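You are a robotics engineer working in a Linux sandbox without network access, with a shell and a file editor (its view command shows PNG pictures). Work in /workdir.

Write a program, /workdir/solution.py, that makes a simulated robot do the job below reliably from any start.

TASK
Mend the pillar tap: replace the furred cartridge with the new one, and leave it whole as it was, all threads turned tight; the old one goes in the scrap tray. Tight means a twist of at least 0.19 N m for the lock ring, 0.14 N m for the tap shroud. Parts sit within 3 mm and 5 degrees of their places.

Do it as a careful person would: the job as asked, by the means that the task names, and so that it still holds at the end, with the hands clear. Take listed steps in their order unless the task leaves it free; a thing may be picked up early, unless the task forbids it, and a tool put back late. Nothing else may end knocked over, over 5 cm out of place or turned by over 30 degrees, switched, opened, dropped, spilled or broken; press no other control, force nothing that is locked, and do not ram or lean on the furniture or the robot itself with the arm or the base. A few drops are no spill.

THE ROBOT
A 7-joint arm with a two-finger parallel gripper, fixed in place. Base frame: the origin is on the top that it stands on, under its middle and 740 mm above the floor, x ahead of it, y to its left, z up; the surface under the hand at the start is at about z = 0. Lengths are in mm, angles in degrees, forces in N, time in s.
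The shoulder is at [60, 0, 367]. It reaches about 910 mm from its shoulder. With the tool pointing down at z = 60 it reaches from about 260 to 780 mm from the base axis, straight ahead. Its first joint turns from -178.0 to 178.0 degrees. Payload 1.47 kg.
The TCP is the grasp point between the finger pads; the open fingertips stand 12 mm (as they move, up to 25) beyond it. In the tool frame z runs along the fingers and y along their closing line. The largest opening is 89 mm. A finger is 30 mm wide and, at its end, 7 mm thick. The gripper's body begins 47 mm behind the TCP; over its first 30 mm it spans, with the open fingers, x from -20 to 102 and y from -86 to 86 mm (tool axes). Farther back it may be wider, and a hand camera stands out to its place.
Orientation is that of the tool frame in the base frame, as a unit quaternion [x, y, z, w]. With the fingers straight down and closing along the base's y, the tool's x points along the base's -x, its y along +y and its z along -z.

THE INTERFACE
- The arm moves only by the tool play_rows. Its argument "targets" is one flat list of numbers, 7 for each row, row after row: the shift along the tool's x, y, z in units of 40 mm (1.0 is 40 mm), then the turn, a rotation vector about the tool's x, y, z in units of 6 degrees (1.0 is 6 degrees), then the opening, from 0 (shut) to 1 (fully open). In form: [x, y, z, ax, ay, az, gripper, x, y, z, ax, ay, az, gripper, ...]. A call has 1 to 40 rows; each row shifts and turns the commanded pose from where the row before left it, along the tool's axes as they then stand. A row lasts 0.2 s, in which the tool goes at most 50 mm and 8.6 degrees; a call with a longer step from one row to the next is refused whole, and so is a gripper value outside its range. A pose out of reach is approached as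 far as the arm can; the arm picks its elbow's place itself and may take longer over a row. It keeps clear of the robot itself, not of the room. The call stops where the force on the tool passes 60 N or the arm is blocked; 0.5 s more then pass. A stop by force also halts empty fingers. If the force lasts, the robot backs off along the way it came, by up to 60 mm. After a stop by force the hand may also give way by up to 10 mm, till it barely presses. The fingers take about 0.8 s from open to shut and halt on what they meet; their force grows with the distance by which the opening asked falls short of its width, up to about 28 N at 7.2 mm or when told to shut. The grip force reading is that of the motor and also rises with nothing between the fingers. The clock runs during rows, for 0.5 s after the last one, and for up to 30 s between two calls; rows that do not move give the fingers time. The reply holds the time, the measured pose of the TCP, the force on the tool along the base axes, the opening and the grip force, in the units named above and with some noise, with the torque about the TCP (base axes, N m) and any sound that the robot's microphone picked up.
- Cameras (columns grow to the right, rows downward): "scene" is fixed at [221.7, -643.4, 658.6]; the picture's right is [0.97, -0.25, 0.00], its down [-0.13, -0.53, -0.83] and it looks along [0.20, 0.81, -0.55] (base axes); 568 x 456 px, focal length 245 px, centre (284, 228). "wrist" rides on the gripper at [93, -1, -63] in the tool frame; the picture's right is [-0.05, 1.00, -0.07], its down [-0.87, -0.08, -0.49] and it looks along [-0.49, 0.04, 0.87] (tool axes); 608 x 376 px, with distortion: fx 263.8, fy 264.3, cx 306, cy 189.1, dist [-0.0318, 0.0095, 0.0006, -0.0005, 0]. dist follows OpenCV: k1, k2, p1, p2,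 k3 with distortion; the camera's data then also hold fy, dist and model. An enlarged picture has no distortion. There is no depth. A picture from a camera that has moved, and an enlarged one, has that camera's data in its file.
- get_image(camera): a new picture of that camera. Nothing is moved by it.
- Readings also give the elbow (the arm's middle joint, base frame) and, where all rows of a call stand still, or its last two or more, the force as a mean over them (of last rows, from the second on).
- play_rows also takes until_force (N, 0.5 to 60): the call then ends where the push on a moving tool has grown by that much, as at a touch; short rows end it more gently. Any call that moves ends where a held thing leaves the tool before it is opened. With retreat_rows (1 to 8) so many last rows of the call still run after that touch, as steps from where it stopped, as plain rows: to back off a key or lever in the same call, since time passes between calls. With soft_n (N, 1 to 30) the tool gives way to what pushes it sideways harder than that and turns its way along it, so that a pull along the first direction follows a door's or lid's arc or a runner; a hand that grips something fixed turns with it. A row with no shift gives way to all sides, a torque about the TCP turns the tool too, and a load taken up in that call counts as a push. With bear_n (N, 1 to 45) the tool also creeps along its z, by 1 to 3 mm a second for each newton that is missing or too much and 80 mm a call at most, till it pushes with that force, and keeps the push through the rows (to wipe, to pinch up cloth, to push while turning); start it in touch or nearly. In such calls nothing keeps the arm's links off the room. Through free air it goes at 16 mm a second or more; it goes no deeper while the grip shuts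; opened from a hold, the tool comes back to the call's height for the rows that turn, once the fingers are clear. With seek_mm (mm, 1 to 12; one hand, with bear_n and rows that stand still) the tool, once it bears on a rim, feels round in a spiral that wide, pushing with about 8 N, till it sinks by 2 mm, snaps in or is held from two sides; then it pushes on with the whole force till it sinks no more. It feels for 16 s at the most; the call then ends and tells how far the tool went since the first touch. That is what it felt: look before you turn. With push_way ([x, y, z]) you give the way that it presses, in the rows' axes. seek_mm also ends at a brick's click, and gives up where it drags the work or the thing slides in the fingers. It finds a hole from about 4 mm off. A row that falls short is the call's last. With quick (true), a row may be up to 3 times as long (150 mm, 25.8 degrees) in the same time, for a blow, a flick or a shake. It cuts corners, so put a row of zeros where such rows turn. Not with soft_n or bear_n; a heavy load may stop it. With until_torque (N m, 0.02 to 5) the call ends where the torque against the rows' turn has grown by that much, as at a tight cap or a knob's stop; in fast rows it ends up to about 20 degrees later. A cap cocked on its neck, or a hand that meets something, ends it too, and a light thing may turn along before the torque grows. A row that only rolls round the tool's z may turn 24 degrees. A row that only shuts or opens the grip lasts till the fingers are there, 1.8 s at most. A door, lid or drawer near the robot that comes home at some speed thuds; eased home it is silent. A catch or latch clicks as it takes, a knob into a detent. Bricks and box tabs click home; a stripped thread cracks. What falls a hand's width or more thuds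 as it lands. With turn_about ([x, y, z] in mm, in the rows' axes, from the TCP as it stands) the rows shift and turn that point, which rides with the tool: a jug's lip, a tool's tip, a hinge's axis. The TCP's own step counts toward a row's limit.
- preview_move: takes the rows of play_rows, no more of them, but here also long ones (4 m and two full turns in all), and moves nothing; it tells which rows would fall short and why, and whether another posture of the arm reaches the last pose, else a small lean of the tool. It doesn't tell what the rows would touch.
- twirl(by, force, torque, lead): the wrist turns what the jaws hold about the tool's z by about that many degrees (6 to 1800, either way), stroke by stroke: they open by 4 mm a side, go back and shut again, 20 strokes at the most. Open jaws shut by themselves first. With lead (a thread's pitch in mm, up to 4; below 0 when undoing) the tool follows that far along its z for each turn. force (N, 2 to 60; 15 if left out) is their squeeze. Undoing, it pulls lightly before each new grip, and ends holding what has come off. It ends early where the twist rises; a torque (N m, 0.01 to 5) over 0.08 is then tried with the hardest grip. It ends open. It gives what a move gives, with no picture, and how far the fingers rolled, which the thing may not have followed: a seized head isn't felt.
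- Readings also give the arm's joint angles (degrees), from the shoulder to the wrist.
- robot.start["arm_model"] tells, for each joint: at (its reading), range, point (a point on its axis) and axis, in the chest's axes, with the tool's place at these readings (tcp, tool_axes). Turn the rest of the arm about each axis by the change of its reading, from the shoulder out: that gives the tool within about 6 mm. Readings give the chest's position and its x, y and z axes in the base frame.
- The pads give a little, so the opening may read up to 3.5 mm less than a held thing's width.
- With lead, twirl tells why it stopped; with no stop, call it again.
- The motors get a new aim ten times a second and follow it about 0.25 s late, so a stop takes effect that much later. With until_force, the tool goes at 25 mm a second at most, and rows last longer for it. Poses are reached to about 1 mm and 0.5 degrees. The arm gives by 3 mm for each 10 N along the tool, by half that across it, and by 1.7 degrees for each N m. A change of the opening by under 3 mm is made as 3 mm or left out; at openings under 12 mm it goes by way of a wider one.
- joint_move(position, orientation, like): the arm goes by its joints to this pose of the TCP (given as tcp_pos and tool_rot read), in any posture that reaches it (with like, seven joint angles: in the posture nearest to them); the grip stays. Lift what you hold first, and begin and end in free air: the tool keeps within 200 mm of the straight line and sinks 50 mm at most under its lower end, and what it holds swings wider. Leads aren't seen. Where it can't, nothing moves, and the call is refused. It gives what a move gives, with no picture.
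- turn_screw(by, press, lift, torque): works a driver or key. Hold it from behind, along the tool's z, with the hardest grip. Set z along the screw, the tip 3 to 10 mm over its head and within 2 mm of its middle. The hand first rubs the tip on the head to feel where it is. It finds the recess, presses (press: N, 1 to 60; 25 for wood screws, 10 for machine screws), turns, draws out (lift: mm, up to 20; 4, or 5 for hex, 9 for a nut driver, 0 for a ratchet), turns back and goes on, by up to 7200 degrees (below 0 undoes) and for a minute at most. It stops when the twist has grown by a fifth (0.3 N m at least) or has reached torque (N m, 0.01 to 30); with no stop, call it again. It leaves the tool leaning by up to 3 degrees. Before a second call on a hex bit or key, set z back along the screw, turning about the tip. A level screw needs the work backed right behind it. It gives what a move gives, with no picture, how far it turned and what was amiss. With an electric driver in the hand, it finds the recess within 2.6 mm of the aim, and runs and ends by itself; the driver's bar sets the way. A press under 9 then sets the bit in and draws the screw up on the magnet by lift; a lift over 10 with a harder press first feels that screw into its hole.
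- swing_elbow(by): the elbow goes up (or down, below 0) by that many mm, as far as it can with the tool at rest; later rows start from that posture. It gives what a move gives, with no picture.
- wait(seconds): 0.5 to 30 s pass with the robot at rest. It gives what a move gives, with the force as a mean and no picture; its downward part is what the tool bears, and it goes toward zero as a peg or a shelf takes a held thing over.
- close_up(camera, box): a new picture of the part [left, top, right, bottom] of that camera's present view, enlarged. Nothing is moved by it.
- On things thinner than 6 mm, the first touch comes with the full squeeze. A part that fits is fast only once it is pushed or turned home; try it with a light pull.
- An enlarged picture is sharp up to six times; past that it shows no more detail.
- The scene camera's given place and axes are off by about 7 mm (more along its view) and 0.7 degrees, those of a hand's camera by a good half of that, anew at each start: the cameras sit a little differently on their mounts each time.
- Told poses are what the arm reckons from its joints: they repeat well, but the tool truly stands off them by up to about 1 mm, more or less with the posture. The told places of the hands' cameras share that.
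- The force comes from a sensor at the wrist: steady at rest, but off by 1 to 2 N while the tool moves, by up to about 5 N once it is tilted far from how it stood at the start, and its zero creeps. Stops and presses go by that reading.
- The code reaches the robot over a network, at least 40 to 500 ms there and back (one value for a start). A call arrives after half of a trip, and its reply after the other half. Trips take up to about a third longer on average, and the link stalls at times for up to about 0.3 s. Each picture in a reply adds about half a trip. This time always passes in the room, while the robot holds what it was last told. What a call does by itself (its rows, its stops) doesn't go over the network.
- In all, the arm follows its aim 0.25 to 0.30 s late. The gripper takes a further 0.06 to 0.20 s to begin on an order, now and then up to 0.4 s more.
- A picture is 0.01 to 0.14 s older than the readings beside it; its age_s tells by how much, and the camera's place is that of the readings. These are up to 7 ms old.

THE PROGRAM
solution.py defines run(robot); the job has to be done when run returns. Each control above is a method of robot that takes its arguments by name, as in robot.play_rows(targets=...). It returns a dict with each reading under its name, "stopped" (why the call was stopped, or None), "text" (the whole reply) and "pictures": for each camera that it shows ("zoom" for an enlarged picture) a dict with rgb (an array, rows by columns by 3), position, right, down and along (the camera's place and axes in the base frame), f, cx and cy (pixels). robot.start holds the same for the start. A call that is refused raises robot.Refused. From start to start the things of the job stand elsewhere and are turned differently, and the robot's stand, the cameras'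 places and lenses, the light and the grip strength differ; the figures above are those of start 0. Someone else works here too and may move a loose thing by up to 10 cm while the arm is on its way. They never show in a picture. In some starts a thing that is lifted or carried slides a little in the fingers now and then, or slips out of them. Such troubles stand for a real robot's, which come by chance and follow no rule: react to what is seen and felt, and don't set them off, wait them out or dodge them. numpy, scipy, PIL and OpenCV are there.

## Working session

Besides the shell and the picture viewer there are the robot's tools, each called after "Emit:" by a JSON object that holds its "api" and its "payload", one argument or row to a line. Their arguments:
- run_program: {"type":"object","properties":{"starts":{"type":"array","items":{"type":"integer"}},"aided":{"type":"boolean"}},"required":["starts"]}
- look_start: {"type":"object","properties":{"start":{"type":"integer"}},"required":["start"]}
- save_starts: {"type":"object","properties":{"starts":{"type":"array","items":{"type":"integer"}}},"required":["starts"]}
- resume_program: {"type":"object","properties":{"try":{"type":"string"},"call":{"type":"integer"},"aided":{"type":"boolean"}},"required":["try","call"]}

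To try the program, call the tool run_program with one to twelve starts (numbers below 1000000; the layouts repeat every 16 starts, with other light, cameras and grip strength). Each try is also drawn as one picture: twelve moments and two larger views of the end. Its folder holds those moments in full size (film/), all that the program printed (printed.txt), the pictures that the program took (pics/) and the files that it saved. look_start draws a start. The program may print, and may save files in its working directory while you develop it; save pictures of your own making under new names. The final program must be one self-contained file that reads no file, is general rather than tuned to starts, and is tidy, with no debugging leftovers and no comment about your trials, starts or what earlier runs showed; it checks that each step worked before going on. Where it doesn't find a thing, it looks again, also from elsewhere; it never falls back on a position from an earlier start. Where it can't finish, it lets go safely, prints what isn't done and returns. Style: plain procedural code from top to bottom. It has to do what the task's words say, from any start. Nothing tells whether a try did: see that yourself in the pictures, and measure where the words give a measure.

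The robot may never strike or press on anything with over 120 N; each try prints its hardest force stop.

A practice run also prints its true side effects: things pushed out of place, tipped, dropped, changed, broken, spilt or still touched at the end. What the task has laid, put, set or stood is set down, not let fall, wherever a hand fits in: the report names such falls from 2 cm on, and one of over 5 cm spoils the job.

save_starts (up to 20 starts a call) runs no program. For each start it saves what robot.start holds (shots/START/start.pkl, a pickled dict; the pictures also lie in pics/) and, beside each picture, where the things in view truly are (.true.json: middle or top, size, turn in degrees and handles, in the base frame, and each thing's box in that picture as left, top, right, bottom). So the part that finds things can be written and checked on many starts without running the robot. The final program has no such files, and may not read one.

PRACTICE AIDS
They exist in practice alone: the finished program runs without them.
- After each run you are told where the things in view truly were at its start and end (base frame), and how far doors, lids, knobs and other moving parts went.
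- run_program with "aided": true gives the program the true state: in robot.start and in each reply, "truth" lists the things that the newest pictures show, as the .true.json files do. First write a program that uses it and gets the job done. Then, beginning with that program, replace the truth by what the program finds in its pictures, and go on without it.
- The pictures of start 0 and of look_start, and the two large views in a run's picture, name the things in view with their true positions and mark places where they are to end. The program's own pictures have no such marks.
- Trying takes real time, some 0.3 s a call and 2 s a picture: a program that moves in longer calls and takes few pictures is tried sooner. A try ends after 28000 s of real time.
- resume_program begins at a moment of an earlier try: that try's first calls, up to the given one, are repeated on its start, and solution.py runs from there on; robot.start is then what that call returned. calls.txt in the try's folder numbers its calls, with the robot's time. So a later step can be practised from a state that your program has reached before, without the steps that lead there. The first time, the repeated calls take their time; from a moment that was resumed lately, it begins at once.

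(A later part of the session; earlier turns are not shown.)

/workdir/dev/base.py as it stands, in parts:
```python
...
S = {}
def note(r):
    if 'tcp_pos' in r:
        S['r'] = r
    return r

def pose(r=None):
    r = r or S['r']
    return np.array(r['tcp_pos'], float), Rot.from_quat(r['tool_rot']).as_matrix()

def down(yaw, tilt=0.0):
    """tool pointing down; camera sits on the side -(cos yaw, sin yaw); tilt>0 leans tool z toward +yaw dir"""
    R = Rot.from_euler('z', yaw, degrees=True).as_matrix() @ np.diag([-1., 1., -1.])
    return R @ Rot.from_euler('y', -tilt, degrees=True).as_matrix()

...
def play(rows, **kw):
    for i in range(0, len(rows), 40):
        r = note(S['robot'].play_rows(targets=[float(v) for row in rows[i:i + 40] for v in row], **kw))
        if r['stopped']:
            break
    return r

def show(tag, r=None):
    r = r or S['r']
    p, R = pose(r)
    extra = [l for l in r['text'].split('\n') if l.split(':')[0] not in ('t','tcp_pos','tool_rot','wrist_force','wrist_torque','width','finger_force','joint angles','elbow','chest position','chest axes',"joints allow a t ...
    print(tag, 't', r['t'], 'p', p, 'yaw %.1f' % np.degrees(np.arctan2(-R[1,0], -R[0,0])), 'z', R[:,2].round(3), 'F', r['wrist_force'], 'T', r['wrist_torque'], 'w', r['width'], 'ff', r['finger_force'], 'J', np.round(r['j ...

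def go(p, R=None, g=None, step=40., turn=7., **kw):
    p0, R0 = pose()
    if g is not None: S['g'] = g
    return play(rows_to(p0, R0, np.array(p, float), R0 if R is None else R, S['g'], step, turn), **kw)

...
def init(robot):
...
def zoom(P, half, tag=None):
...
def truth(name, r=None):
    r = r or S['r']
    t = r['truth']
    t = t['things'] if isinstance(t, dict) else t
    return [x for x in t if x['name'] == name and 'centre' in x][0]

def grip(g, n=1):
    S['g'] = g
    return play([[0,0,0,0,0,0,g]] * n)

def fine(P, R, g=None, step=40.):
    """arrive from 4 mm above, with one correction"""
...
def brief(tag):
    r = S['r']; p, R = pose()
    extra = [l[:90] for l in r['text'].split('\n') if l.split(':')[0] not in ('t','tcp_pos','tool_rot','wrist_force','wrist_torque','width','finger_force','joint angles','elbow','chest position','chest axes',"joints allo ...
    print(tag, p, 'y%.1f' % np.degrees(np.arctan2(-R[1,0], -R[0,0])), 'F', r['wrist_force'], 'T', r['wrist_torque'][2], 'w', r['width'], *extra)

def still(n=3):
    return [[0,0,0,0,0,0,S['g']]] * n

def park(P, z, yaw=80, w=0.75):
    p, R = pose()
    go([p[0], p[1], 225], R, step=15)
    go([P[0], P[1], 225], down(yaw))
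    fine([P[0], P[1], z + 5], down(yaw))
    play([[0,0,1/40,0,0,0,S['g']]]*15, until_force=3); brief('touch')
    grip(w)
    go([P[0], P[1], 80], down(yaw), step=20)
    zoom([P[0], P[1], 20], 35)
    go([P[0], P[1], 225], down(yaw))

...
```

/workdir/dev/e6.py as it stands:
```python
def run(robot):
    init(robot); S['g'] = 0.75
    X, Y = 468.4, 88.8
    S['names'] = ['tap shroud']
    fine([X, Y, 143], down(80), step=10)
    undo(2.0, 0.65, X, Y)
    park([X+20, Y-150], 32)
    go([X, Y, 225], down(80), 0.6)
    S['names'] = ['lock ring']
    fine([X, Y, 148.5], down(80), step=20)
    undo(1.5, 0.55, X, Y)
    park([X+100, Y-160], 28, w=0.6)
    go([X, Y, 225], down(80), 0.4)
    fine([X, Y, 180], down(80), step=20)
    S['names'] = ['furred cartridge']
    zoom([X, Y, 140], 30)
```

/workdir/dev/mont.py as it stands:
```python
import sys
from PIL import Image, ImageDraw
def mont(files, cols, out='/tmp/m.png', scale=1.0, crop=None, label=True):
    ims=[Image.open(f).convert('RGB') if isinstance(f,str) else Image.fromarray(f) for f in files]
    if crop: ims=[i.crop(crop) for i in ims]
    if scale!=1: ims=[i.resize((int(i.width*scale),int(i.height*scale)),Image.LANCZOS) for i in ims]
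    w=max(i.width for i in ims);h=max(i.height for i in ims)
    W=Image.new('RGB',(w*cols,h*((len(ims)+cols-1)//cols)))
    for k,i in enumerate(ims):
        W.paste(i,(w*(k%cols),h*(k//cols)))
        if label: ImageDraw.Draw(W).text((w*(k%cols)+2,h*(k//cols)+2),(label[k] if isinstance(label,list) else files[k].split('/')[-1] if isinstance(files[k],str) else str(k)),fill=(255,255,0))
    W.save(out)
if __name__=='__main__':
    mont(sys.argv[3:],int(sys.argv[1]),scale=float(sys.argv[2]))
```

Emit:
{"api": "resume_program", "payload": {
  "try": "004_start0",
  "call": 22,
  "aided": true
}}

```text
start 0: the program ran to its end; ended at 132 s after 62 calls; force stops 0; side effects: none; picture: runs/009_start0/film.png
truly, at the start (base frame, mm): new cartridge middle [614.0, 179.0, 32.0], turned -95.0 degrees; tap shroud middle [468.0, 89.0, 128.0], turned 137.0 degrees; tap head middle [465.0, 72.0, 162.0], turned -10.0 degrees; scrap tray top [652.0, 56.0, 4.0], turned 122.0 degrees; shampoo flask middle [277.0, -57.0, 60.0], turned -4.0 degrees; scrap tray middle [652.0, 56.0, 11.0], turned 122.0 degrees
truly, at the end (base frame, mm): new cartridge middle [614.0, 179.0, 32.0], turned -95.0 degrees; lock ring middle [468.0, 89.0, 129.0], turned -10.0 degrees; tap shroud middle [505.0, -99.0, 17.0], turned 77.0 degrees; tap head middle [404.0, -79.0, 17.0], turned -9.0 degrees; furred cartridge middle [468.0, 89.0, 133.0], turned -10.0 degrees; scrap tray top [652.0, 56.0, 4.0], turned 122.0 degrees; scrap tray middle [652.0, 56.0, 11.0], turned 122.0 degrees; leaflet middle [571.0, 366.0, 132.0], turned -8.0 degrees
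6.1
 brk [468.7  88.9 143.5] y84.1 F [-0.6, -1.0, 2.9] T -0.05 w 46.1
 brk [468.7  88.9 143.5] y86.1 F [-0.7, -0.7, 2.6] T -0.05 w 46.1
 brk [468.7  88.9 143.5] y88.1 F [-0.7, -0.2, 3.1] T -0.03 w 46.1
 brk [468.7  88.9 143.5] y89.7 F [-0.7, 0.1, 2.9] T -0.04 w 46.1
 turn [468.5  88.6 143.9] y-99.9 F [0.0, -0.3, 0.4] T -0.04 w 46.1
 pull [468.5  88.6 144. ] y-99.9 F [1.7, 0.2, -5.7] T 0.02 w 46.1 mean force: [2.14, 0.13, -5.26]
  truth [('tap shroud', [468.0, 89.0, 129.0], [46.0, 46.0, 33.0], -43.0, 0, [112.0, 146.0])]
grip [468.9  88.9 144.5] y79.9 F [0.3, 0.1, 0.2] T 0.0 w 46.1 mean force: [0.36, 0.09, 0.19]
 turn [468.7  88.4 145.5] y-99.9 F [1.2, 0.0, -1.6] T -0.01 w 46.1
 pull [468.7  88.4 145.5] y-99.9 F [1.7, 0.4, -4.9] T 0.05 w 46.1 mean force: [1.87, 0.35, -4.72]
  truth [('tap shroud', [468.0, 89.0, 130.0], [46.0, 46.0, 33.0], 137.0, 0, [113.0, 146.0])]
grip [468.5  88.3 146.4] y80.0 F [-1.0, -0.2, 2.6] T 0.01 w 46.1 mean force: [-0.54, -0.16, 1.71]
 turn [468.6  89.  147.3] y-99.8 F [0.7, 0.0, 0.6] T 0.01 w 46.1
 pull [468.5  88.9 149.1] y-100.0 F [0.4, 0.0, -0.1] T 0.01 w 46.1 mean force: [0.47, -0.15, -0.18]
  truth [('tap shroud', [468.0, 89.0, 132.0], [46.0, 46.0, 33.0], -43.0, 0, [115.0, 149.0])]
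 pull [468.5  89.1 150.5] y-100.0 F [0.0, 0.1, -0.2] T 0.0 w 46.1 mean force: [-0.15, 0.11, -0.23]
touch [483.3 -32.2 208.6] y44.1 F [-0.1, 0.4, -0.4] T 0.0 w 46.1
  truth [('tap shroud', [505.0, -99.0, 17.0], [46.0, 46.0, 33.0], 77.0, 0, [0.0, 33.0])]
grip [482.1 -27.6 207. ] y44.7 F [0.1, 0.1, 0.1] T 0.01 w 0.0 mean force: [0.06, 0.17, 0.11]
 brk [482.1 -27.6 207. ] y44.7 F [0.1, 0.2, 0.1] T 0.01 w 0.0
 brk [482.1 -27.6 207. ] y44.7 F [0.2, 0.1, 0.1] T 0.02 w 0.0
 brk [482.1 -27.6 207. ] y44.7 F [-0.1, 0.1, 0.0] T 0.01 w 0.0
 brk [482.1 -27.5 207. ] y44.7 F [0.0, 0.0, 0.1] T 0.01 w 0.0
 brk [482.1 -27.6 207. ] y44.7 F [-0.1, 0.3, 0.1] T 0.01 w 0.0
 turn [482.1 -27.6 207. ] y44.7 F [0.0, 0.2, 0.1] T 0.01 w 0.0 out of reach, approached as far as the arm can: row 1 (row 1: joint 7 at its end (1 is at 
 pull [481.9 -27.8 209.3] y44.7 F [-0.1, 0.1, 0.3] T 0.0 w 0.0 mean force: [-0.07, 0.22, 0.34]
  truth [('lock ring', [468.0, 89.0, 129.0], [37.0, 37.0, 16.0], -10.0, 0, [121.0, 137.0])]
 pull [481.9 -27.8 211.1] y44.7 F [-0.1, -0.1, 0.5] T 0.01 w 0.0 mean force: [-0.05, 0.0, 0.36]
touch [481.7 -29.5 207.3] y44.7 F [0.1, 0.1, 0.3] T 0.01 w 0.0
  truth []
  truth [('furred cartridge', [468.0, 89.0, 133.0], [21.0, 21.0, 64.0], -10.0, 0, [101.0, 165.0])]
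```

```bash
cd /workdir; R=$(ls -d runs/* | tail -1); head -34 $R/printed.txt | sed 's/mean force.*//'; tail -1 $R/calls.txt; python3 dev/mont.py 3 0.8 $(ls $R/pics/*zoom.png | tail -3)
```

```text
grip [468.7  88.9 143.4] y80.0 F [-0.8, -0.4, 2.8] T 0.0 w 46.1 
 brk [468.7  88.9 143.5] y82.0 F [-0.7, -0.8, 2.6] T -0.04 w 46.1
 brk [468.7  88.9 143.5] y84.1 F [-0.6, -1.0, 2.9] T -0.05 w 46.1
 brk [468.7  88.9 143.5] y86.1 F [-0.7, -0.7, 2.6] T -0.05 w 46.1
 brk [468.7  88.9 143.5] y88.1 F [-0.7, -0.2, 3.1] T -0.03 w 46.1
 brk [468.7  88.9 143.5] y89.7 F [-0.7, 0.1, 2.9] T -0.04 w 46.1
 turn [468.5  88.6 143.9] y-99.9 F [0.0, -0.3, 0.4] T -0.04 w 46.1
 pull [468.5  88.6 144. ] y-99.9 F [1.7, 0.2, -5.7] T 0.02 w 46.1 
  truth [('tap shroud', [468.0, 89.0, 129.0], [46.0, 46.0, 33.0], -43.0, 0, [112.0, 146.0])]
grip [468.9  88.9 144.5] y79.9 F [0.3, 0.1, 0.2] T 0.0 w 46.1 
 turn [468.7  88.4 145.5] y-99.9 F [1.2, 0.0, -1.6] T -0.01 w 46.1
 pull [468.7  88.4 145.5] y-99.9 F [1.7, 0.4, -4.9] T 0.05 w 46.1 
  truth [('tap shroud', [468.0, 89.0, 130.0], [46.0, 46.0, 33.0], 137.0, 0, [113.0, 146.0])]
grip [468.5  88.3 146.4] y80.0 F [-1.0, -0.2, 2.6] T 0.01 w 46.1 
 turn [468.6  89.  147.3] y-99.8 F [0.7, 0.0, 0.6] T 0.01 w 46.1
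 pull [468.5  88.9 149.1] y-100.0 F [0.4, 0.0, -0.1] T 0.01 w 46.1 
  truth [('tap shroud', [468.0, 89.0, 132.0], [46.0, 46.0, 33.0], -43.0, 0, [115.0, 149.0])]
 pull [468.5  89.1 150.5] y-100.0 F [0.0, 0.1, -0.2] T 0.0 w 46.1 
touch [483.3 -32.2 208.6] y44.1 F [-0.1, 0.4, -0.4] T 0.0 w 46.1
  truth [('tap shroud', [505.0, -99.0, 17.0], [46.0, 46.0, 33.0], 77.0, 0, [0.0, 33.0])]
grip [482.1 -27.6 207. ] y44.7 F [0.1, 0.1, 0.1] T 0.01 w 0.0 
 brk [482.1 -27.6 207. ] y44.7 F [0.1, 0.2, 0.1] T 0.01 w 0.0
 brk [482.1 -27.6 207. ] y44.7 F [0.2, 0.1, 0.1] T 0.02 w 0.0
 brk [482.1 -27.6 207. ] y44.7 F [-0.1, 0.1, 0.0] T 0.01 w 0.0
 brk [482.1 -27.5 207. ] y44.7 F [0.0, 0.0, 0.1] T 0.01 w 0.0
 brk [482.1 -27.6 207. ] y44.7 F [-0.1, 0.3, 0.1] T 0.01 w 0.0
 turn [482.1 -27.6 207. ] y44.7 F [0.0, 0.2, 0.1] T 0.01 w 0.0 out of reach, approached as far as the arm can: row 1 (row 1: joint 7 at its end (1 is at 
 pull [481.9 -27.8 209.3] y44.7 F [-0.1, 0.1, 0.3] T 0.0 w 0.0 
  truth [('lock ring', [468.0, 89.0, 129.0], [37.0, 37.0, 16.0], -10.0, 0, [121.0, 137.0])]
 pull [481.9 -27.8 211.1] y44.7 F [-0.1, -0.1, 0.5] T 0.01 w 0.0 
touch [481.7 -29.5 207.3] y44.7 F [0.1, 0.1, 0.3] T 0.01 w 0.0
  truth []
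  truth [('furred cartridge', [468.0, 89.0, 133.0], [21.0, 21.0, 64.0], -10.0, 0, [101.0, 165.0])]
84 131.7 s close_up
```

View /tmp/m.png

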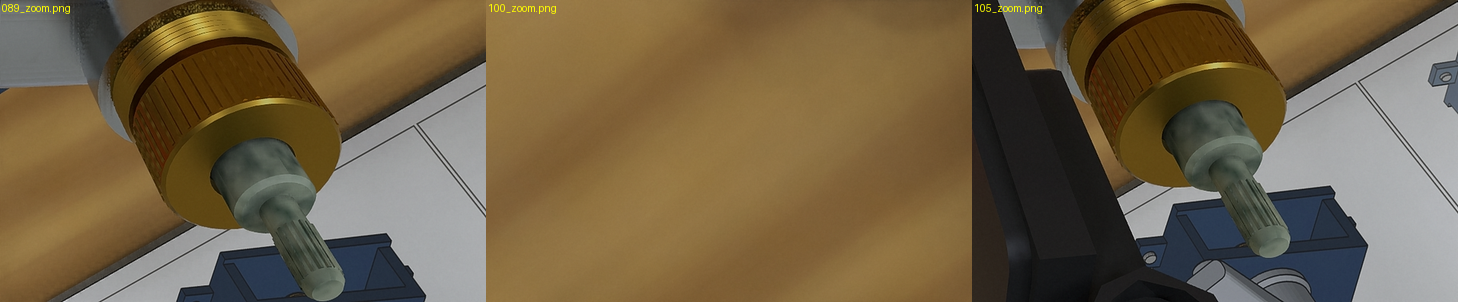

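```bash
cd /workdir; python3 - <<'EOF'
s=open('dev/base.py').read()
s=s.replace("""    go([p[0], p[1], 225], R, step=15)
""","""    go([p[0], p[1], 225], R, step=15)
    if S['r']['joint angles'][6] < 0: play([[0,0,0,0,0,20/6,S['g']]]*7)
""")
s=s.replace("""        if r['stopped']:
            break""","""        if 'out of reach' in r['text'] or (r['stopped'] and not kw):
            raise RuntimeError(r['text'])
        if r['stopped']:
            break""")
s=s.replace("""'chest position','chest axes',"joints allow a turn about the tool's z of")]
    print(tag, p, 'y""","""'chest position','chest axes','mean force',"joints allow a turn about the tool's z of")]
    print(tag, p, 'y""")
open('dev/base.py','w').write(s)
EOF
sed -n 44,54p runs/009_start0/calls.txt; cat dev/base.py dev/e6.py > solution.py
```

```text
44 70.2 s play_rows
45 72.1 s play_rows
46 75.4 s play_rows
47 77.1 s play_rows
48 77.5 s close_up
49 79.3 s play_rows
50 81.2 s play_rows
51 88.3 s play_rows
52 89.4 s play_rows
53 90.5 s play_rows
54 94.4 s play_rows
```

Emit:
{"api": "resume_program", "payload": {
  "try": "004_start0",
  "call": 22,
  "aided": true
}}

```text
start 0: the program ran to its end; ended at 220 s after 106 calls; force stops 0; side effects: the hand isn't clear of old cartridge; picture: runs/010_start0/film.png
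truly, at the start (base frame, mm): new cartridge middle [614.0, 179.0, 32.0], turned -95.0 degrees; tap shroud middle [468.0, 89.0, 128.0], turned 137.0 degrees; tap head middle [465.0, 72.0, 162.0], turned -10.0 degrees; scrap tray top [652.0, 56.0, 4.0], turned 122.0 degrees; shampoo flask middle [277.0, -57.0, 60.0], turned -4.0 degrees; scrap tray middle [652.0, 56.0, 11.0], turned 122.0 degrees
truly, at the end (base frame, mm): new cartridge middle [614.0, 179.0, 32.0], turned -95.0 degrees; lock ring middle [568.0, -71.0, 8.0], turned -3.0 degrees; tap shroud middle [489.0, -61.0, 17.0], turned 138.0 degrees; tap head middle [404.0, -79.0, 17.0], turned -9.0 degrees; furred cartridge middle [468.0, 89.0, 133.0], turned -10.0 degrees; scrap tray top [652.0, 56.0, 4.0], turned 122.0 degrees; scrap tray middle [652.0, 56.0, 11.0], turned 122.0 degrees; shampoo flask middle [277.0, -57.0, 60.0], turned -4.0 degrees; leaflet middle [571.0, 366.0, 132.0], turned -8.0 degrees; hand wash flask middle [182.0, 321.0, 60.0], turned 38.0 degrees
 89.4 149.3] y87.6 F [-0.2, 0.5, 0.3] T -0.17 w 37.2
 brk [468.8  89.4 149.3] y89.5 F [-0.1, 0.6, 0.3] T -0.15 w 37.2
 turn [468.5  88.4 150. ] y-99.8 F [-2.6, -2.2, 4.0] T -0.01 w 37.2
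 pull [468.5  88.4 150. ] y-99.8 F [2.4, -2.0, -2.8] T 0.01 w 37.2
  truth [('lock ring', [468.0, 89.0, 130.0], [37.0, 37.0, 16.0], 170.0, 0, [122.0, 138.0])]
grip [468.7  88.8 149. ] y79.9 F [2.1, -0.4, 0.4] T 0.01 w 37.2
 turn [468.6  88.3 149.9] y-100.0 F [0.5, -2.6, -2.5] T -0.02 w 37.2
 pull [468.5  88.4 149.9] y-99.8 F [3.6, -2.3, -6.3] T -0.02 w 37.2
  truth [('lock ring', [468.0, 89.0, 131.0], [37.0, 37.0, 16.0], -10.0, 0, [122.0, 139.0])]
grip [468.8  88.9 150.2] y80.0 F [2.6, -0.3, 0.1] T 0.02 w 37.2
 turn [468.5  88.3 150.6] y-99.9 F [0.3, -2.8, -0.2] T -0.03 w 37.2
 pull [468.5  88.3 150.6] y-99.9 F [5.2, -2.3, -6.8] T -0.01 w 37.2
  truth [('lock ring', [468.0, 89.0, 131.0], [37.0, 37.0, 16.0], 171.0, 0, [123.0, 139.0])]
grip [468.7  88.9 151.8] y79.8 F [2.4, -0.3, 0.3] T 0.0 w 37.2
 turn [468.6  88.5 152.3] y-100.0 F [2.7, -1.3, -1.9] T -0.03 w 37.2
 pull [468.6  88.6 152.3] y-100.0 F [2.1, -2.1, -5.3] T 0.0 w 37.2
  truth [('lock ring', [468.0, 89.0, 132.0], [37.0, 37.0, 16.0], -9.0, 0, [124.0, 140.0])]
grip [468.5  89.4 152.6] y79.8 F [2.7, -0.2, 0.0] T 0.0 w 37.2
 turn [468.6  88.1 153.4] y-99.8 F [0.5, -2.3, -0.9] T -0.01 w 37.2
 pull [468.6  88.1 153.4] y-99.8 F [5.8, -2.1, -8.1] T 0.04 w 37.2
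  truth [('lock ring', [468.0, 89.0, 133.0], [37.0, 37.0, 16.0], 171.0, 0, [125.0, 141.0])]
grip [468.8  89.4 153.8] y80.0 F [2.6, -0.4, 0.1] T -0.01 w 37.2
 turn [468.5  88.1 154.5] y-99.8 F [0.6, -2.9, -0.6] T -0.01 w 37.2
 pull [468.5  88.1 154.5] y-99.8 F [4.0, -2.7, -4.5] T 0.01 w 37.2
  truth [('lock ring', [468.0, 89.0, 134.0], [37.0, 37.0, 16.0], -8.0, 0, [126.0, 142.0])]
grip [468.7  89.1 155.3] y79.9 F [2.6, -0.3, -0.1] T 0.01 w 37.2
 turn [468.3  88.7 155.8] y-100.1 F [0.3, -0.8, -0.2] T 0.0 w 37.2
 pull [468.7  88.8 158.1] y-100.2 F [-0.1, 0.3, -0.2] T 0.0 w 37.2
  truth [('lock ring', [468.0, 90.0, 136.0], [37.0, 37.0, 16.0], 172.0, 1, [128.0, 145.0])]
 pull [468.5  89.  160. ] y-100.2 F [0.2, -0.2, -0.3] T 0.0 w 37.2
touch [568.7 -71.1  29.7] y80.0 F [0.0, -0.2, 0.4] T 0.0 w 37.2 stopped in row 8: the force on the tool changed by as much as was asked; the commanded pos
  truth [('lock ring', [568.0, -71.0, 8.0], [37.0, 37.0, 16.0], -3.0, 0, [0.0, 16.0])]
  truth [('furred cartridge', [468.0, 89.0, 133.0], [21.0, 21.0, 64.0], -10.0, 0, [101.0, 165.0])]
```

```bash
cd /workdir; R=$(ls -d runs/* | tail -1); sed -n 19,26p $R/printed.txt; tail -1 $R/calls.txt; python3 dev/mont.py 3 1 $(ls $R/pics/*zoom.png | tail -3)
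```

```text
touch [488.9 -61.1  32.9] y80.4 F [-0.3, 0.2, 0.6] T 0.0 w 46.1 stopped in row 8: the force on the tool changed by as much as was asked; the commanded pos
  truth [('tap shroud', [489.0, -61.0, 17.0], [46.0, 46.0, 33.0], 138.0, 0, [0.0, 33.0])]
grip [468.9  89.4 149.3] y80.0 F [2.2, -0.5, 0.5] T -0.01 w 37.2
 brk [468.9  89.4 149.3] y81.5 F [1.1, -0.2, 0.5] T -0.18 w 37.2
 brk [468.9  89.4 149.3] y83.5 F [0.5, 0.0, 0.5] T -0.17 w 37.2
 brk [468.9  89.4 149.3] y85.4 F [0.1, 0.5, 0.2] T -0.18 w 37.2
 brk [468.8  89.4 149.3] y87.6 F [-0.2, 0.5, 0.3] T -0.17 w 37.2
 brk [468.8  89.4 149.3] y89.5 F [-0.1, 0.6, 0.3] T -0.15 w 37.2
128 220.0 s close_up
```

View /tmp/m.png

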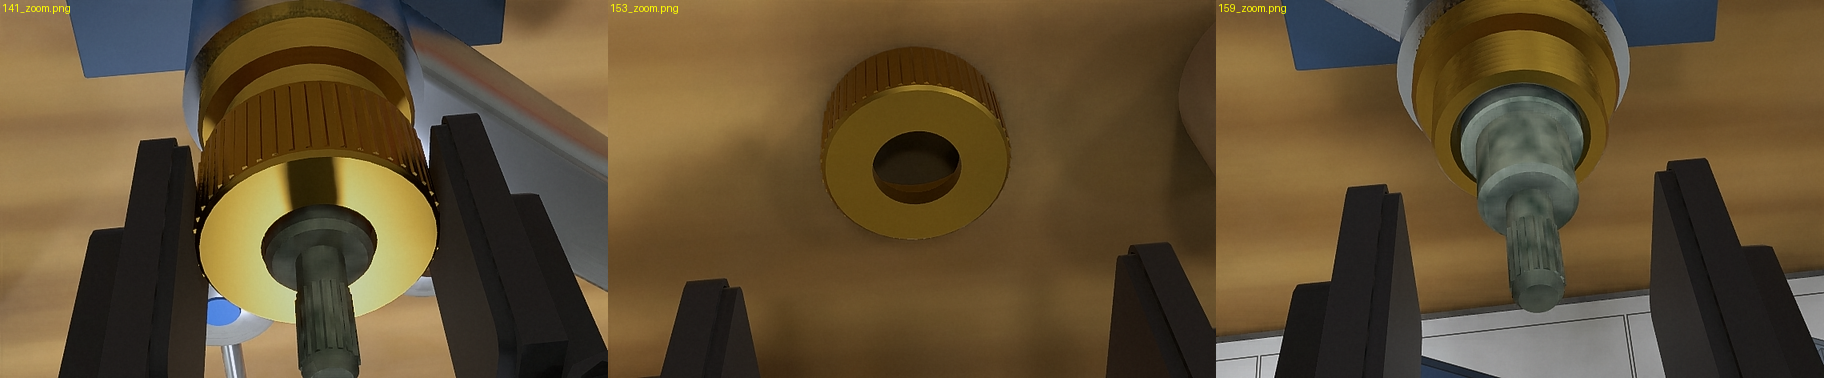

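```bash
cd /workdir; cat > dev/e7.py <<'EOF'
def run(robot):
    init(robot); S['g'] = 0.4
    X, Y = 468.5, 88.8
    S['names'] = ['furred cartridge', 'new cartridge']
    fine([X, Y, 161.5], down(80), step=10)
    grip(0, 3); brief('grip')
    for i in range(6):
        play([[0,0,-2/40,0,0,0,0]] + still()); brief(' pull')
    go([X, Y, 215], step=5); brief('out')
    zoom([X, Y, 185], 35)
    go([652, 56, 215], down(122)); fine([652, 56, 72], down(122))
    play([[0,0,1/40,0,0,0,0]]*15, until_force=3); brief('touch')
    grip(0.4); go([652, 56, 130], down(122), step=20)
    zoom([652, 56, 30], 60)
    go([652, 56, 215], down(122))
    go([X + 10, Y + 60, 215], down(80))
    zoom([X, Y, 125], 22)
    go([X, Y, 190], down(80))
    zoom([X, Y, 125], 22)
    go([614, 179, 215], down(100))
    go([614, 179, 100], down(100))
    zoom([614, 179, 32], 35)
    fine([614.3, 179, 61], down(100), step=10)
    grip(0, 3); brief('grip')
    go([614, 179, 215], down(100), step=20)
    zoom([614, 179, 185], 35)
    fine([X, Y, 200], down(80))
    zoom([X, Y, 150], 35)
    for i in range(12):
        play([[0,0,1/40,0,0,0,0]]*4 + still(), until_force=15); brief(' in')
        if S['r']['stopped']: break
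    zoom([X, Y, 140], 30)
    play(still(10), bear_n=30); brief('bear')
    zoom([X, Y, 140], 30)
EOF
cat dev/base.py dev/e7.py > solution.py
```

```text
(no output)
```

Emit:
{"api": "resume_program", "payload": {
  "try": "010_start0",
  "call": 127,
  "aided": true
}}

```text
start 0: the program ran to its end; ended at 304 s after 50 calls; force stops 0; side effects: new cartridge is still touched; picture: runs/011_start0/film.png
truly, at the start (base frame, mm): new cartridge middle [614.0, 179.0, 32.0], turned -95.0 degrees; tap shroud middle [468.0, 89.0, 128.0], turned 137.0 degrees; tap head middle [465.0, 72.0, 162.0], turned -10.0 degrees; scrap tray top [652.0, 56.0, 4.0], turned 122.0 degrees; shampoo flask middle [277.0, -57.0, 60.0], turned -4.0 degrees; scrap tray middle [652.0, 56.0, 11.0], turned 122.0 degrees
truly, at the end (base frame, mm): new cartridge middle [469.0, 89.0, 133.0], turned -114.0 degrees; lock ring middle [569.0, -71.0, 8.0], turned -8.0 degrees; tap shroud middle [489.0, -61.0, 17.0], turned 138.0 degrees; tap head middle [404.0, -79.0, 17.0], turned -9.0 degrees; furred cartridge middle [653.0, 57.0, 36.0], turned 31.0 degrees; scrap tray top [653.0, 56.0, 4.0], turned 122.0 degrees; scrap tray middle [653.0, 56.0, 11.0], turned 122.0 degrees; shampoo flask middle [277.0, -57.0, 60.0], turned -4.0 degrees; leaflet middle [571.0, 366.0, 132.0], turned -8.0 degrees; hand wash flask middle [182.0, 321.0, 60.0], turned 38.0 degrees
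0])]
touch [652.7  55.9  66.1] y122.0 F [0.4, 0.2, 0.5] T 0.0 w 16.0 stopped in row 10: the force on the tool changed by as much as was asked; the commanded po
  truth [('new cartridge', [614.0, 179.0, 32.0], [21.0, 21.0, 64.0], -95.0, 0, [0.0, 64.0]), ('furred cartridge', [653.0, 57.0, 36.0], [21.0, 21.0, 64.0], 31.0, 0, [4.0, 68.0])]
  truth [('new cartridge', [614.0, 179.0, 32.0], [21.0, 21.0, 64.0], -95.0, 0, [0.0, 64.0]), ('furred cartridge', [653.0, 57.0, 36.0], [21.0, 21.0, 64.0], 31.0, 0, [4.0, 68.0])]
  truth [('new cartridge', [614.0, 179.0, 32.0], [21.0, 21.0, 64.0], -95.0, 0, [0.0, 64.0]), ('furred cartridge', [653.0, 57.0, 36.0], [21.0, 21.0, 64.0], 31.0, 0, [4.0, 68.0])]
  truth [('new cartridge', [614.0, 179.0, 32.0], [21.0, 21.0, 64.0], -95.0, 0, [0.0, 64.0]), ('furred cartridge', [653.0, 57.0, 36.0], [21.0, 21.0, 64.0], 31.0, 0, [4.0, 68.0])]
grip [614.1 178.8  60.9] y99.9 F [-0.4, 0.0, 0.1] T 0.0 w 16.0
  truth [('new cartridge', [613.0, 179.0, 187.0], [21.0, 21.0, 64.0], -95.0, 1, [154.0, 219.0]), ('furred cartridge', [653.0, 57.0, 36.0], [21.0, 21.0, 64.0], 31.0, 0, [4.0, 68.0])]
  truth [('new cartridge', [468.0, 90.0, 171.0], [21.0, 21.0, 64.0], -115.0, 1, [139.0, 204.0]), ('furred cartridge', [653.0, 57.0, 36.0], [21.0, 21.0, 64.0], 31.0, 0, [4.0, 68.0])]
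 in [468.3  89.9 196.2] y79.8 F [-0.1, 0.2, -0.4] T -0.01 w 16.0
 in [468.4  89.3 192.4] y79.8 F [-0.3, -0.3, -0.7] T 0.0 w 16.0
 in [468.8  89.7 188.7] y79.8 F [-0.1, -0.1, 1.5] T 0.01 w 16.0
 in [469.5  90.1 187.1] y79.8 F [-1.9, -0.7, 7.0] T 0.0 w 16.0
 in [469.4  90.5 184.4] y79.8 F [-2.2, -0.2, 10.0] T -0.01 w 16.0
 in [470.1  90.2 182.8] y79.8 F [-3.9, 0.0, 14.5] T -0.01 w 16.0
 in [470.   90.2 178.3] y79.8 F [-2.9, 0.0, 13.9] T 0.0 w 16.0
 in [470.3  90.4 174.5] y79.8 F [-4.8, 0.4, 15.2] T 0.0 w 16.0
 in [470.1  90.2 170.2] y79.8 F [-5.3, -0.1, 15.0] T 0.0 w 16.0
 in [469.9  90.1 166.4] y79.8 F [-4.7, -0.4, 14.9] T 0.0 w 16.0
 in [469.7  90.  161.8] y79.8 F [-5.0, -0.3, 14.9] T 0.0 w 16.0
 in [469.9  90.  160.4] y79.8 F [-7.7, -0.6, 20.7] T -0.01 w 16.0
  truth [('new cartridge', [469.0, 89.0, 133.0], [21.0, 21.0, 64.0], -114.0, 2, [101.0, 166.0]), ('furred cartridge', [653.0, 57.0, 36.0], [21.0, 21.0, 64.0], 31.0, 0, [4.0, 68.0])]
bear [469.8  90.3 158.2] y79.9 F [-11.4, -1.7, 29.1] T 0.0 w 16.0
  truth [('new cartridge', [469.0, 89.0, 133.0], [21.0, 21.0, 64.0], -114.0, 1, [101.0, 166.0]), ('furred cartridge', [653.0, 57.0, 36.0], [21.0, 21.0, 64.0], 31.0, 0, [4.0, 68.0])]
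```

```bash
cd /workdir; R=$(ls -d runs/* | tail -1); sed -n 1,9p $R/printed.txt; tail -1 $R/calls.txt; python3 dev/mont.py 3 0.9 $(ls $R/pics/*zoom.png | tail -9)
```

```text
grip [468.2  88.6 160.9] y80.0 F [-1.5, 0.9, 0.2] T -0.02 w 16.0
 pull [468.2  88.6 160.9] y80.0 F [2.3, 1.2, -7.5] T 0.0 w 16.0
 pull [467.9  88.5 161.1] y80.0 F [4.5, 1.6, -12.9] T 0.0 w 16.0
 pull [467.8  88.5 161.2] y80.0 F [3.5, 1.9, -14.3] T 0.01 w 16.0
 pull [467.5  88.3 162. ] y79.9 F [4.9, 0.3, -17.7] T -0.01 w 16.0
 pull [467.3  88.3 163.9] y79.9 F [4.8, 0.1, -19.6] T -0.01 w 16.0
 pull [466.9  88.  166.7] y79.9 F [4.8, 0.0, -18.8] T 0.0 w 16.4
out [470.6  89.5 221.9] y80.0 F [-0.1, 0.2, -0.3] T -0.01 w 16.0
  truth [('new cartridge', [614.0, 179.0, 32.0], [21.0, 21.0, 64.0], -95.0, 0, [0.0, 64.0]), ('furred cartridge', [471.0, 90.0, 192.0], [21.0, 21.0, 64.0], -10.0, 1, [159.0, 224.0])]
177 303.7 s close_up
```

View /tmp/m.png

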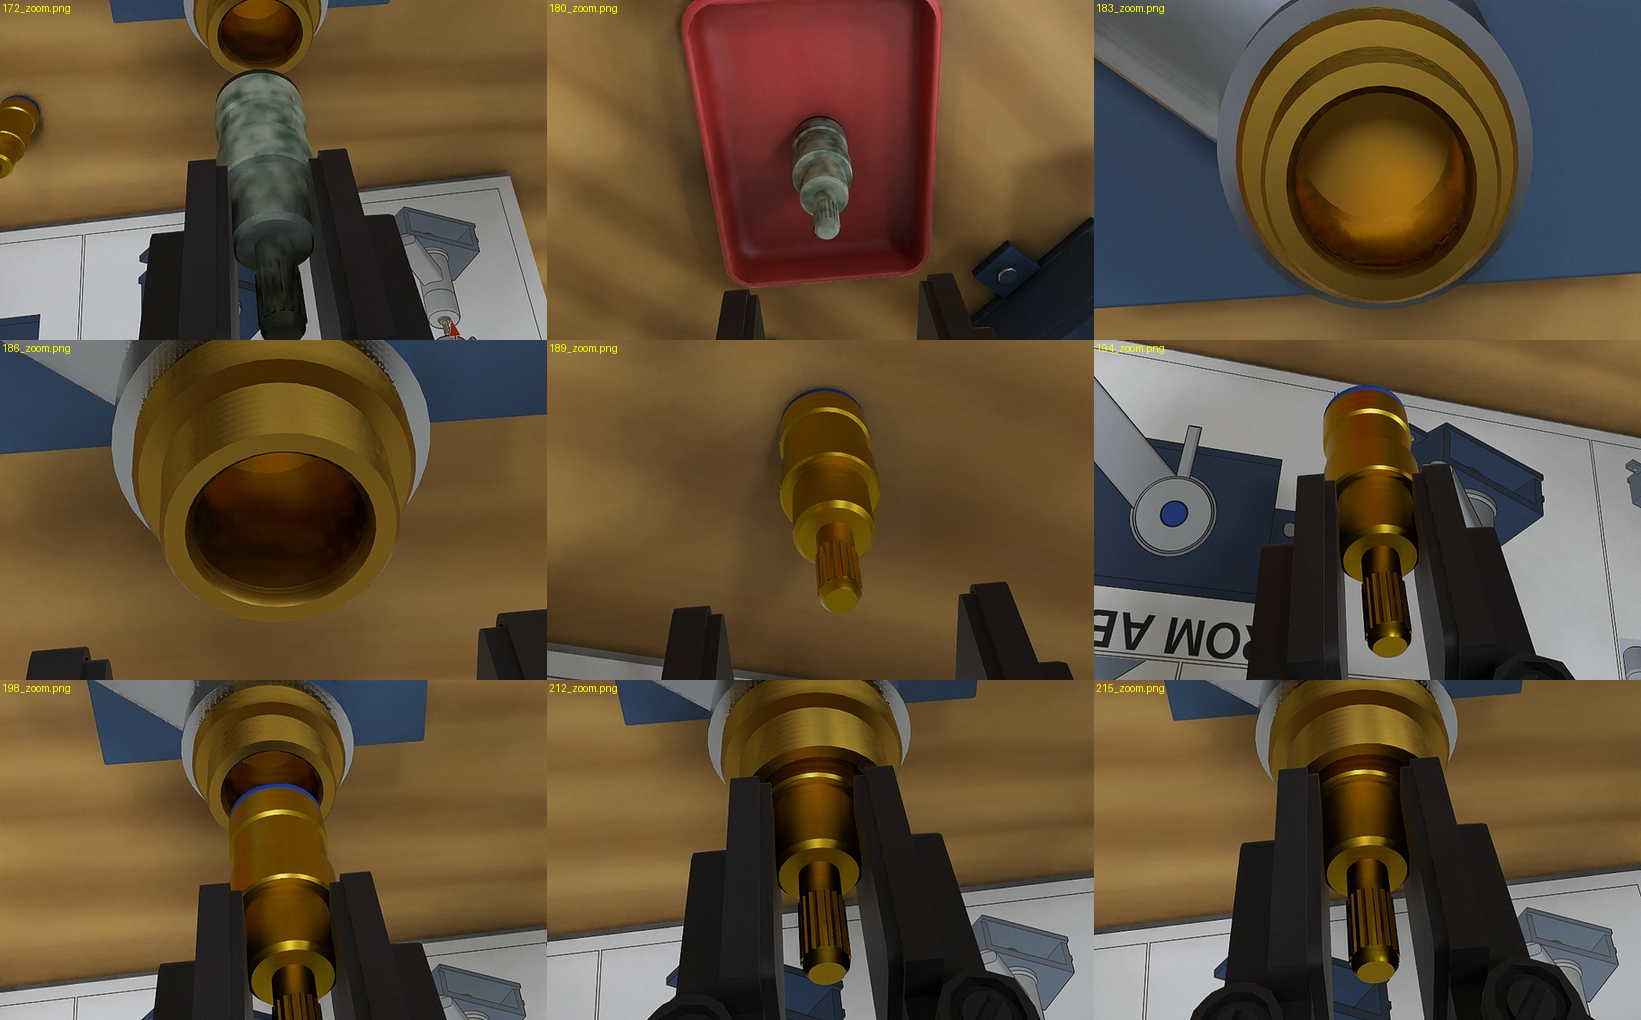

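```bash
cd /workdir; cat >> dev/base.py <<'EOF'

def fetch(P, z, w, yaw=80):
    p, R = pose()
    go([p[0], p[1], 225], R, step=15)
    if S['r']['joint angles'][6] < 0: play([[0,0,0,0,0,20/6,S['g']]]*7)
    go([P[0], P[1], 225], down(yaw), w)
    fine([P[0], P[1], z], down(yaw))
    grip(0, 3); brief('grip')
    go([P[0], P[1], 225], down(yaw), step=20)

def doup(pitch, w, X, Y):
    for k in range(10):
        r = play([[0,0,0,0,0,10/6,0]]*18, bear_n=4, until_torque=0.1); brief(' turn')
        zoom([X, Y, 130], 30)
        if r['stopped']: break
        grip(w)
        play([[0,0,0,0,0,-20/6,S['g']]]*9)
        grip(0, 3)
EOF
cat > dev/e8.py <<'EOF'
def run(robot):
    init(robot); S['g'] = 0
    X, Y = 468.4, 88.8
    S['names'] = ['lock ring', 'new cartridge']
    play([[0,0,-2/40,0,0,0,0]]*4 + still()); brief('relax')
    grip(0.4)
    fetch([569.3, -71], 29.7, 0.6)
    go([X, Y, 225], down(150))
    fine([X, Y, 200], down(260))
    zoom([X, Y, 160], 35)
    S['names'] = ['lock ring']
    play([[0,0,1.5/40,0,0,0,0]]*36, until_force=4); brief('on')
    zoom([X, Y, 135], 30)
    doup(1.5, 0.55, X, Y)
    grip(0.55); p, R = pose(); go(p, down(170)); go(p, down(260)); grip(0, 3)
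    for i in range(16):
        play([[0,0,0,0,0,5/6,0]]*2); brief(' t')
    zoom([X, Y, 135], 30)
EOF
cat dev/base.py dev/e8.py > solution.py
```

```text
(no output)
```

Emit:
{"api": "resume_program", "payload": {
  "try": "011_start0",
  "call": 176,
  "aided": true
}}

```text
start 0: the program ran to its end; ended at 445 s after 68 calls; force stops 0; side effects: lock ring is still touched; picture: runs/012_start0/film.png
truly, at the start (base frame, mm): new cartridge middle [614.0, 179.0, 32.0], turned -95.0 degrees; tap shroud middle [468.0, 89.0, 128.0], turned 137.0 degrees; tap head middle [465.0, 72.0, 162.0], turned -10.0 degrees; scrap tray top [652.0, 56.0, 4.0], turned 122.0 degrees; shampoo flask middle [277.0, -57.0, 60.0], turned -4.0 degrees; scrap tray middle [652.0, 56.0, 11.0], turned 122.0 degrees
truly, at the end (base frame, mm): new cartridge middle [469.0, 89.0, 133.0], turned -114.0 degrees; lock ring middle [468.0, 89.0, 129.0], turned 128.0 degrees; tap shroud middle [489.0, -61.0, 17.0], turned 138.0 degrees; tap head middle [404.0, -79.0, 17.0], turned -9.0 degrees; furred cartridge middle [653.0, 57.0, 36.0], turned 31.0 degrees; scrap tray top [653.0, 56.0, 4.0], turned 122.0 degrees; scrap tray middle [653.0, 56.0, 11.0], turned 122.0 degrees; shampoo flask middle [277.0, -57.0, 60.0], turned -4.0 degrees; leaflet middle [571.0, 366.0, 132.0], turned -8.0 degrees; hand wash flask middle [182.0, 321.0, 60.0], turned 38.0 degrees
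 T -0.02 w 37.2 stopped in row 31: the force on the tool changed by as much as was asked; the commanded po
  truth [('lock ring', [468.0, 89.0, 134.0], [37.0, 37.0, 16.0], 172.0, 0, [126.0, 142.0])]
 turn [468.7  88.6 155. ] y80.0 F [-2.5, 0.0, 5.5] T 0.02 w 37.2
  truth [('lock ring', [468.0, 89.0, 133.0], [37.0, 37.0, 16.0], -7.0, 0, [125.0, 141.0])]
 turn [468.6  88.5 152.6] y80.2 F [-0.2, -0.2, 3.6] T 0.02 w 37.2
  truth [('lock ring', [468.0, 89.0, 132.0], [37.0, 37.0, 16.0], 172.0, 0, [124.0, 140.0])]
 turn [468.7  88.2 151.2] y79.9 F [1.4, -1.9, 2.5] T 0.02 w 37.2
  truth [('lock ring', [468.0, 89.0, 131.0], [37.0, 37.0, 16.0], -8.0, 0, [123.0, 140.0])]
 turn [468.6  88.3 149. ] y80.0 F [-1.3, 0.0, 5.5] T 0.02 w 37.2
  truth [('lock ring', [468.0, 89.0, 131.0], [37.0, 37.0, 16.0], 172.0, 0, [123.0, 139.0])]
 turn [468.5  88.5 146.9] y80.0 F [-0.3, -0.7, 3.5] T 0.02 w 37.2
  truth [('lock ring', [468.0, 89.0, 130.0], [37.0, 37.0, 16.0], -8.0, 0, [122.0, 138.0])]
 turn [468.8  88.8 145. ] y79.7 F [-2.1, -0.6, 5.4] T 0.02 w 37.2
  truth [('lock ring', [468.0, 89.0, 129.0], [37.0, 37.0, 16.0], 172.0, 0, [121.0, 137.0])]
 turn [468.6  89.1 143.3] y-106.8 F [-0.4, 0.2, 0.5] T -0.01 w 37.2 stopped in row 3: the torque grew by the amount asked; the commanded pose is now the measu
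  truth [('lock ring', [468.0, 89.0, 129.0], [37.0, 37.0, 16.0], 165.0, 0, [121.0, 137.0])]
 t [468.9  89.4 143.8] y-110.1 F [0.0, 0.1, 0.0] T 0.01 w 37.2
 t [469.   89.3 143.7] y-120.0 F [-0.4, 0.1, 0.4] T 0.1 w 37.2
 t [469.1  89.3 143.7] y-129.7 F [0.2, -0.7, 0.0] T 0.16 w 37.2
 t [469.4  89.4 143.6] y-139.4 F [0.8, 0.4, 0.0] T 0.42 w 37.2
 t [469.4  89.1 143.2] y-149.7 F [1.1, 0.9, 0.0] T 0.16 w 37.2
 t [468.   88.7 143.4] y-159.0 F [0.1, -2.1, 1.8] T 0.53 w 36.4
 t [470.3  89.  143.3] y-169.4 F [3.1, -1.3, 0.0] T 0.41 w 37.2
 t [470.   88.6 143.2] y-179.8 F [1.9, -1.2, -0.1] T 0.14 w 37.2
 t [468.3  88.7 143.4] y170.9 F [-2.0, -2.8, 1.2] T 0.63 w 36.4
 t [467.5  89.4 143.2] y160.5 F [-2.8, -0.8, 1.7] T 0.41 w 37.2
 t [468.1  89.1 143.1] y150.3 F [-2.7, 0.6, 1.2] T 0.2 w 37.2
 t [470.   87.9 143.4] y140.8 F [0.0, -3.0, 0.2] T 0.58 w 36.4
 t [469.8  87.6 143.3] y130.6 F [0.0, -2.9, 0.1] T 0.45 w 37.2
 t [468.8  88.6 143. ] y120.3 F [-1.6, -1.3, 0.6] T 0.22 w 37.2
 t [468.5  89.4 143.5] y110.8 F [-1.4, -0.6, 0.5] T 0.55 w 36.4
 t [468.2  91.  143.2] y100.9 F [-1.8, 2.9, 0.8] T 0.44 w 37.2
  truth [('lock ring', [468.0, 89.0, 129.0], [37.0, 37.0, 16.0], 128.0, 0, [121.0, 137.0])]
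```

```bash
cd /workdir; R=$(ls -d runs/* | tail -1); sed -n 1,6p $R/printed.txt; tail -24 $R/calls.txt | head -8
```

```text
relax [469.7  90.3 158.3] y79.9 F [-2.6, 0.8, 10.8] T 0.01 w 16.0
grip [569.3 -71.4  29.7] y80.2 F [0.0, 0.3, 0.3] T 0.0 w 37.2
  truth [('new cartridge', [469.0, 89.0, 133.0], [21.0, 21.0, 64.0], -114.0, 1, [101.0, 166.0]), ('lock ring', [468.0, 90.0, 178.0], [37.0, 37.0, 16.0], 172.0, 0, [170.0, 186.0])]
on [468.3  88.6 155.6] y-100.1 F [0.0, -0.1, 0.4] T -0.02 w 37.2 stopped in row 31: the force on the tool changed by as much as was asked; the commanded po
  truth [('lock ring', [468.0, 89.0, 134.0], [37.0, 37.0, 16.0], 172.0, 0, [126.0, 142.0])]
 turn [468.7  88.6 155. ] y80.0 F [-2.5, 0.0, 5.5] T 0.02 w 37.2
221 411.1 s play_rows
222 412.4 s play_rows
223 412.8 s close_up
224 414.2 s play_rows
225 417.6 s play_rows
226 421.1 s play_rows
227 423.2 s play_rows
228 424.5 s play_rows
```

```bash
cd /workdir; cat >> dev/base.py <<'EOF'

def tyaw(name):
    r = S['robot'].close_up(camera='wrist', box=[230,150,390,370])
    t = truth(name, r)
    return t['yaw'], t['centre'], t['tilt']

def curve(name, d, n):
    out = []
    for i in range(n):
        r = play([[0,0,0,0,0,d/6,0]]); p, R = pose()
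        out.append((round(float(np.degrees(np.arctan2(-R[1,0], -R[0,0])))), r['wrist_torque'][2], truth(name)['yaw'], *([r['heard']] if 'heard' in r else [])))
    print(out)
EOF
cat > dev/e9.py <<'EOF'
def run(robot):
    init(robot); S['g'] = 0
    X, Y = 468.4, 88.8
    grip(0.55); fine([X, Y, 147], down(260)); grip(0, 3)
    curve('lock ring', 3, 18)
    grip(0.55); grip(0, 3)
    curve('lock ring', -3, 24)
    grip(0.55); fine([X, Y, 147], down(260))
    note(robot.twirl(by=360, lead=1.5, force=25, torque=0.3)); brief('twirl'); print(tyaw('lock ring'))
    grip(0, 3)
    curve('lock ring', -3, 6)
    curve('lock ring', 3, 9)
    grip(0.55)
EOF
cat dev/base.py dev/e9.py > solution.py
```

```text
(no output)
```

Emit:
{"api": "resume_program", "payload": {
  "try": "012_start0",
  "call": 227,
  "aided": true
}}

```text
start 0: the program ran to its end; ended at 524 s after 71 calls; force stops 0; side effects: the hand isn't clear of lock ring; picture: runs/013_start0/film.png
truly, at the start (base frame, mm): new cartridge middle [614.0, 179.0, 32.0], turned -95.0 degrees; tap shroud middle [468.0, 89.0, 128.0], turned 137.0 degrees; tap head middle [465.0, 72.0, 162.0], turned -10.0 degrees; scrap tray top [652.0, 56.0, 4.0], turned 122.0 degrees; shampoo flask middle [277.0, -57.0, 60.0], turned -4.0 degrees; scrap tray middle [652.0, 56.0, 11.0], turned 122.0 degrees
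truly, at the end (base frame, mm): new cartridge middle [469.0, 89.0, 133.0], turned -114.0 degrees; lock ring middle [468.0, 89.0, 129.0], turned 131.0 degrees; tap shroud middle [489.0, -61.0, 17.0], turned 138.0 degrees; tap head middle [404.0, -79.0, 17.0], turned -9.0 degrees; furred cartridge middle [653.0, 57.0, 36.0], turned 31.0 degrees; scrap tray top [653.0, 56.0, 4.0], turned 122.0 degrees; scrap tray middle [653.0, 56.0, 11.0], turned 122.0 degrees; shampoo flask middle [277.0, -57.0, 60.0], turned -4.0 degrees; leaflet middle [571.0, 366.0, 132.0], turned -8.0 degrees; hand wash flask middle [182.0, 321.0, 60.0], turned 38.0 degrees
[(-103, 0.02, 172.0), (-106, 0.03, 169.0), (-109, -0.01, 166.0), (-112, 0.02, 163.0), (-115, 0.01, 160.0), (-118, 0.05, 157.0), (-121, 0.06, 154.0), (-124, 0.06, 152.0), (-127, 0.08, 148.0), (-130, 0.1, 146.0), (-133, 0.14, 143.0), (-135, 0.15, 140.0), (-139, 0.18, 137.0), (-141, 0.18, 134.0), (-144, 0.2, 131.0), (-148, 0.17, 131.0), (-151, 0.09, 131.0), (-154, 0.29, 131.0)]
[(-151, -0.17, 134.0), (-148, -0.2, 137.0), (-145, -0.18, 140.0), (-142, -0.14, 143.0), (-139, -0.11, 146.0), (-136, -0.1, 149.0), (-133, -0.08, 152.0), (-130, -0.05, 155.0), (-127, -0.02, 158.0), (-124, -0.03, 161.0), (-121, -0.01, 164.0), (-118, -0.02, 167.0), (-115, -0.01, 170.0), (-112, -0.02, 173.0), (-109, -0.02, 176.0), (-106, -0.01, 179.0), (-103, -0.02, -178.0), (-100, 0.0, -175.0), (-97, -0.01, -172.0), (-94, -0.01, -169.0), (-91, -0.02, -166.0), (-88, -0.02, -163.0), (-85, -0.01, -160.0), (-82, -0.01, -157.0)]
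twirl [468.6  88.9 146.2] y147.1 F [-0.5, -0.1, 0.1] T 0.01 w 55.6 fingers rolled: 102.0 strokes: 3 stopped: the twist at the wrist rose to the torque asked for
(131.0, [468.0, 89.0, 129.0], 0)
[(150, -0.18, 134.0), (153, -0.17, 137.0), (156, -0.16, 140.0), (159, -0.14, 143.0), (162, -0.11, 146.0), (165, -0.1, 149.0)]
[(162, 0.11, 147.0), (159, 0.13, 144.0), (156, 0.15, 141.0), (153, 0.15, 138.0), (150, 0.17, 135.0), (147, 0.18, 132.0), (145, 0.63, 131.0), (142, 0.61, 131.0), (139, 0.5, 131.0)]
```

```bash
cd /workdir; tail -1 runs/013_start0/calls.txt; cat > dev/e10.py <<'EOF'
def run(robot):
    init(robot); S['g'] = 0.55
    X, Y = 468.4, 88.8
    S['names'] = ['tap shroud']
    fetch([489.2, -61], 33, 0.7)
    go([X, Y, 225], down(150))
    fine([X, Y, 205], down(260))
    play([[0,0,1.5/40,0,0,0,0]]*40, until_force=4); brief('on')
    play([[0,0,1/40,0,0,0,0]]*10, until_force=4); brief('on')
    zoom([X, Y, 135], 30)
    doup(1.5, 0.65, X, Y)
    grip(0.65); p, R = pose(); go(p, down(170)); fine([X, Y, 144], down(260)); grip(0, 3)
    curve('tap shroud', 3, 20)
    grip(0.65)
    S['names'] = ['tap head', 'new cartridge']
    fetch([407.4, -61.7], 33, 0.75)
    fine([X, Y, 204], down(87))
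    zoom([X, Y, 165], 40)
    for i in range(16):
        play([[0,0,1/40,0,0,0,0]]*2 + still()); brief(' in')
        if S['r']['wrist_force'][2] > 25: break
    zoom([X, Y, 165], 40)
    play([[0,0,-1/40,0,0,0,0]]*4)
    grip(0.7); grip(0, 3)
    zoom([X, Y, 165], 40)
    curve('tap head', 1, 8)
    zoom([X, Y, 165], 40)
    grip(0.7); go([X, Y, 260])
EOF
cat dev/base.py dev/e10.py > solution.py
```

```text
298 523.4 s play_rows
```

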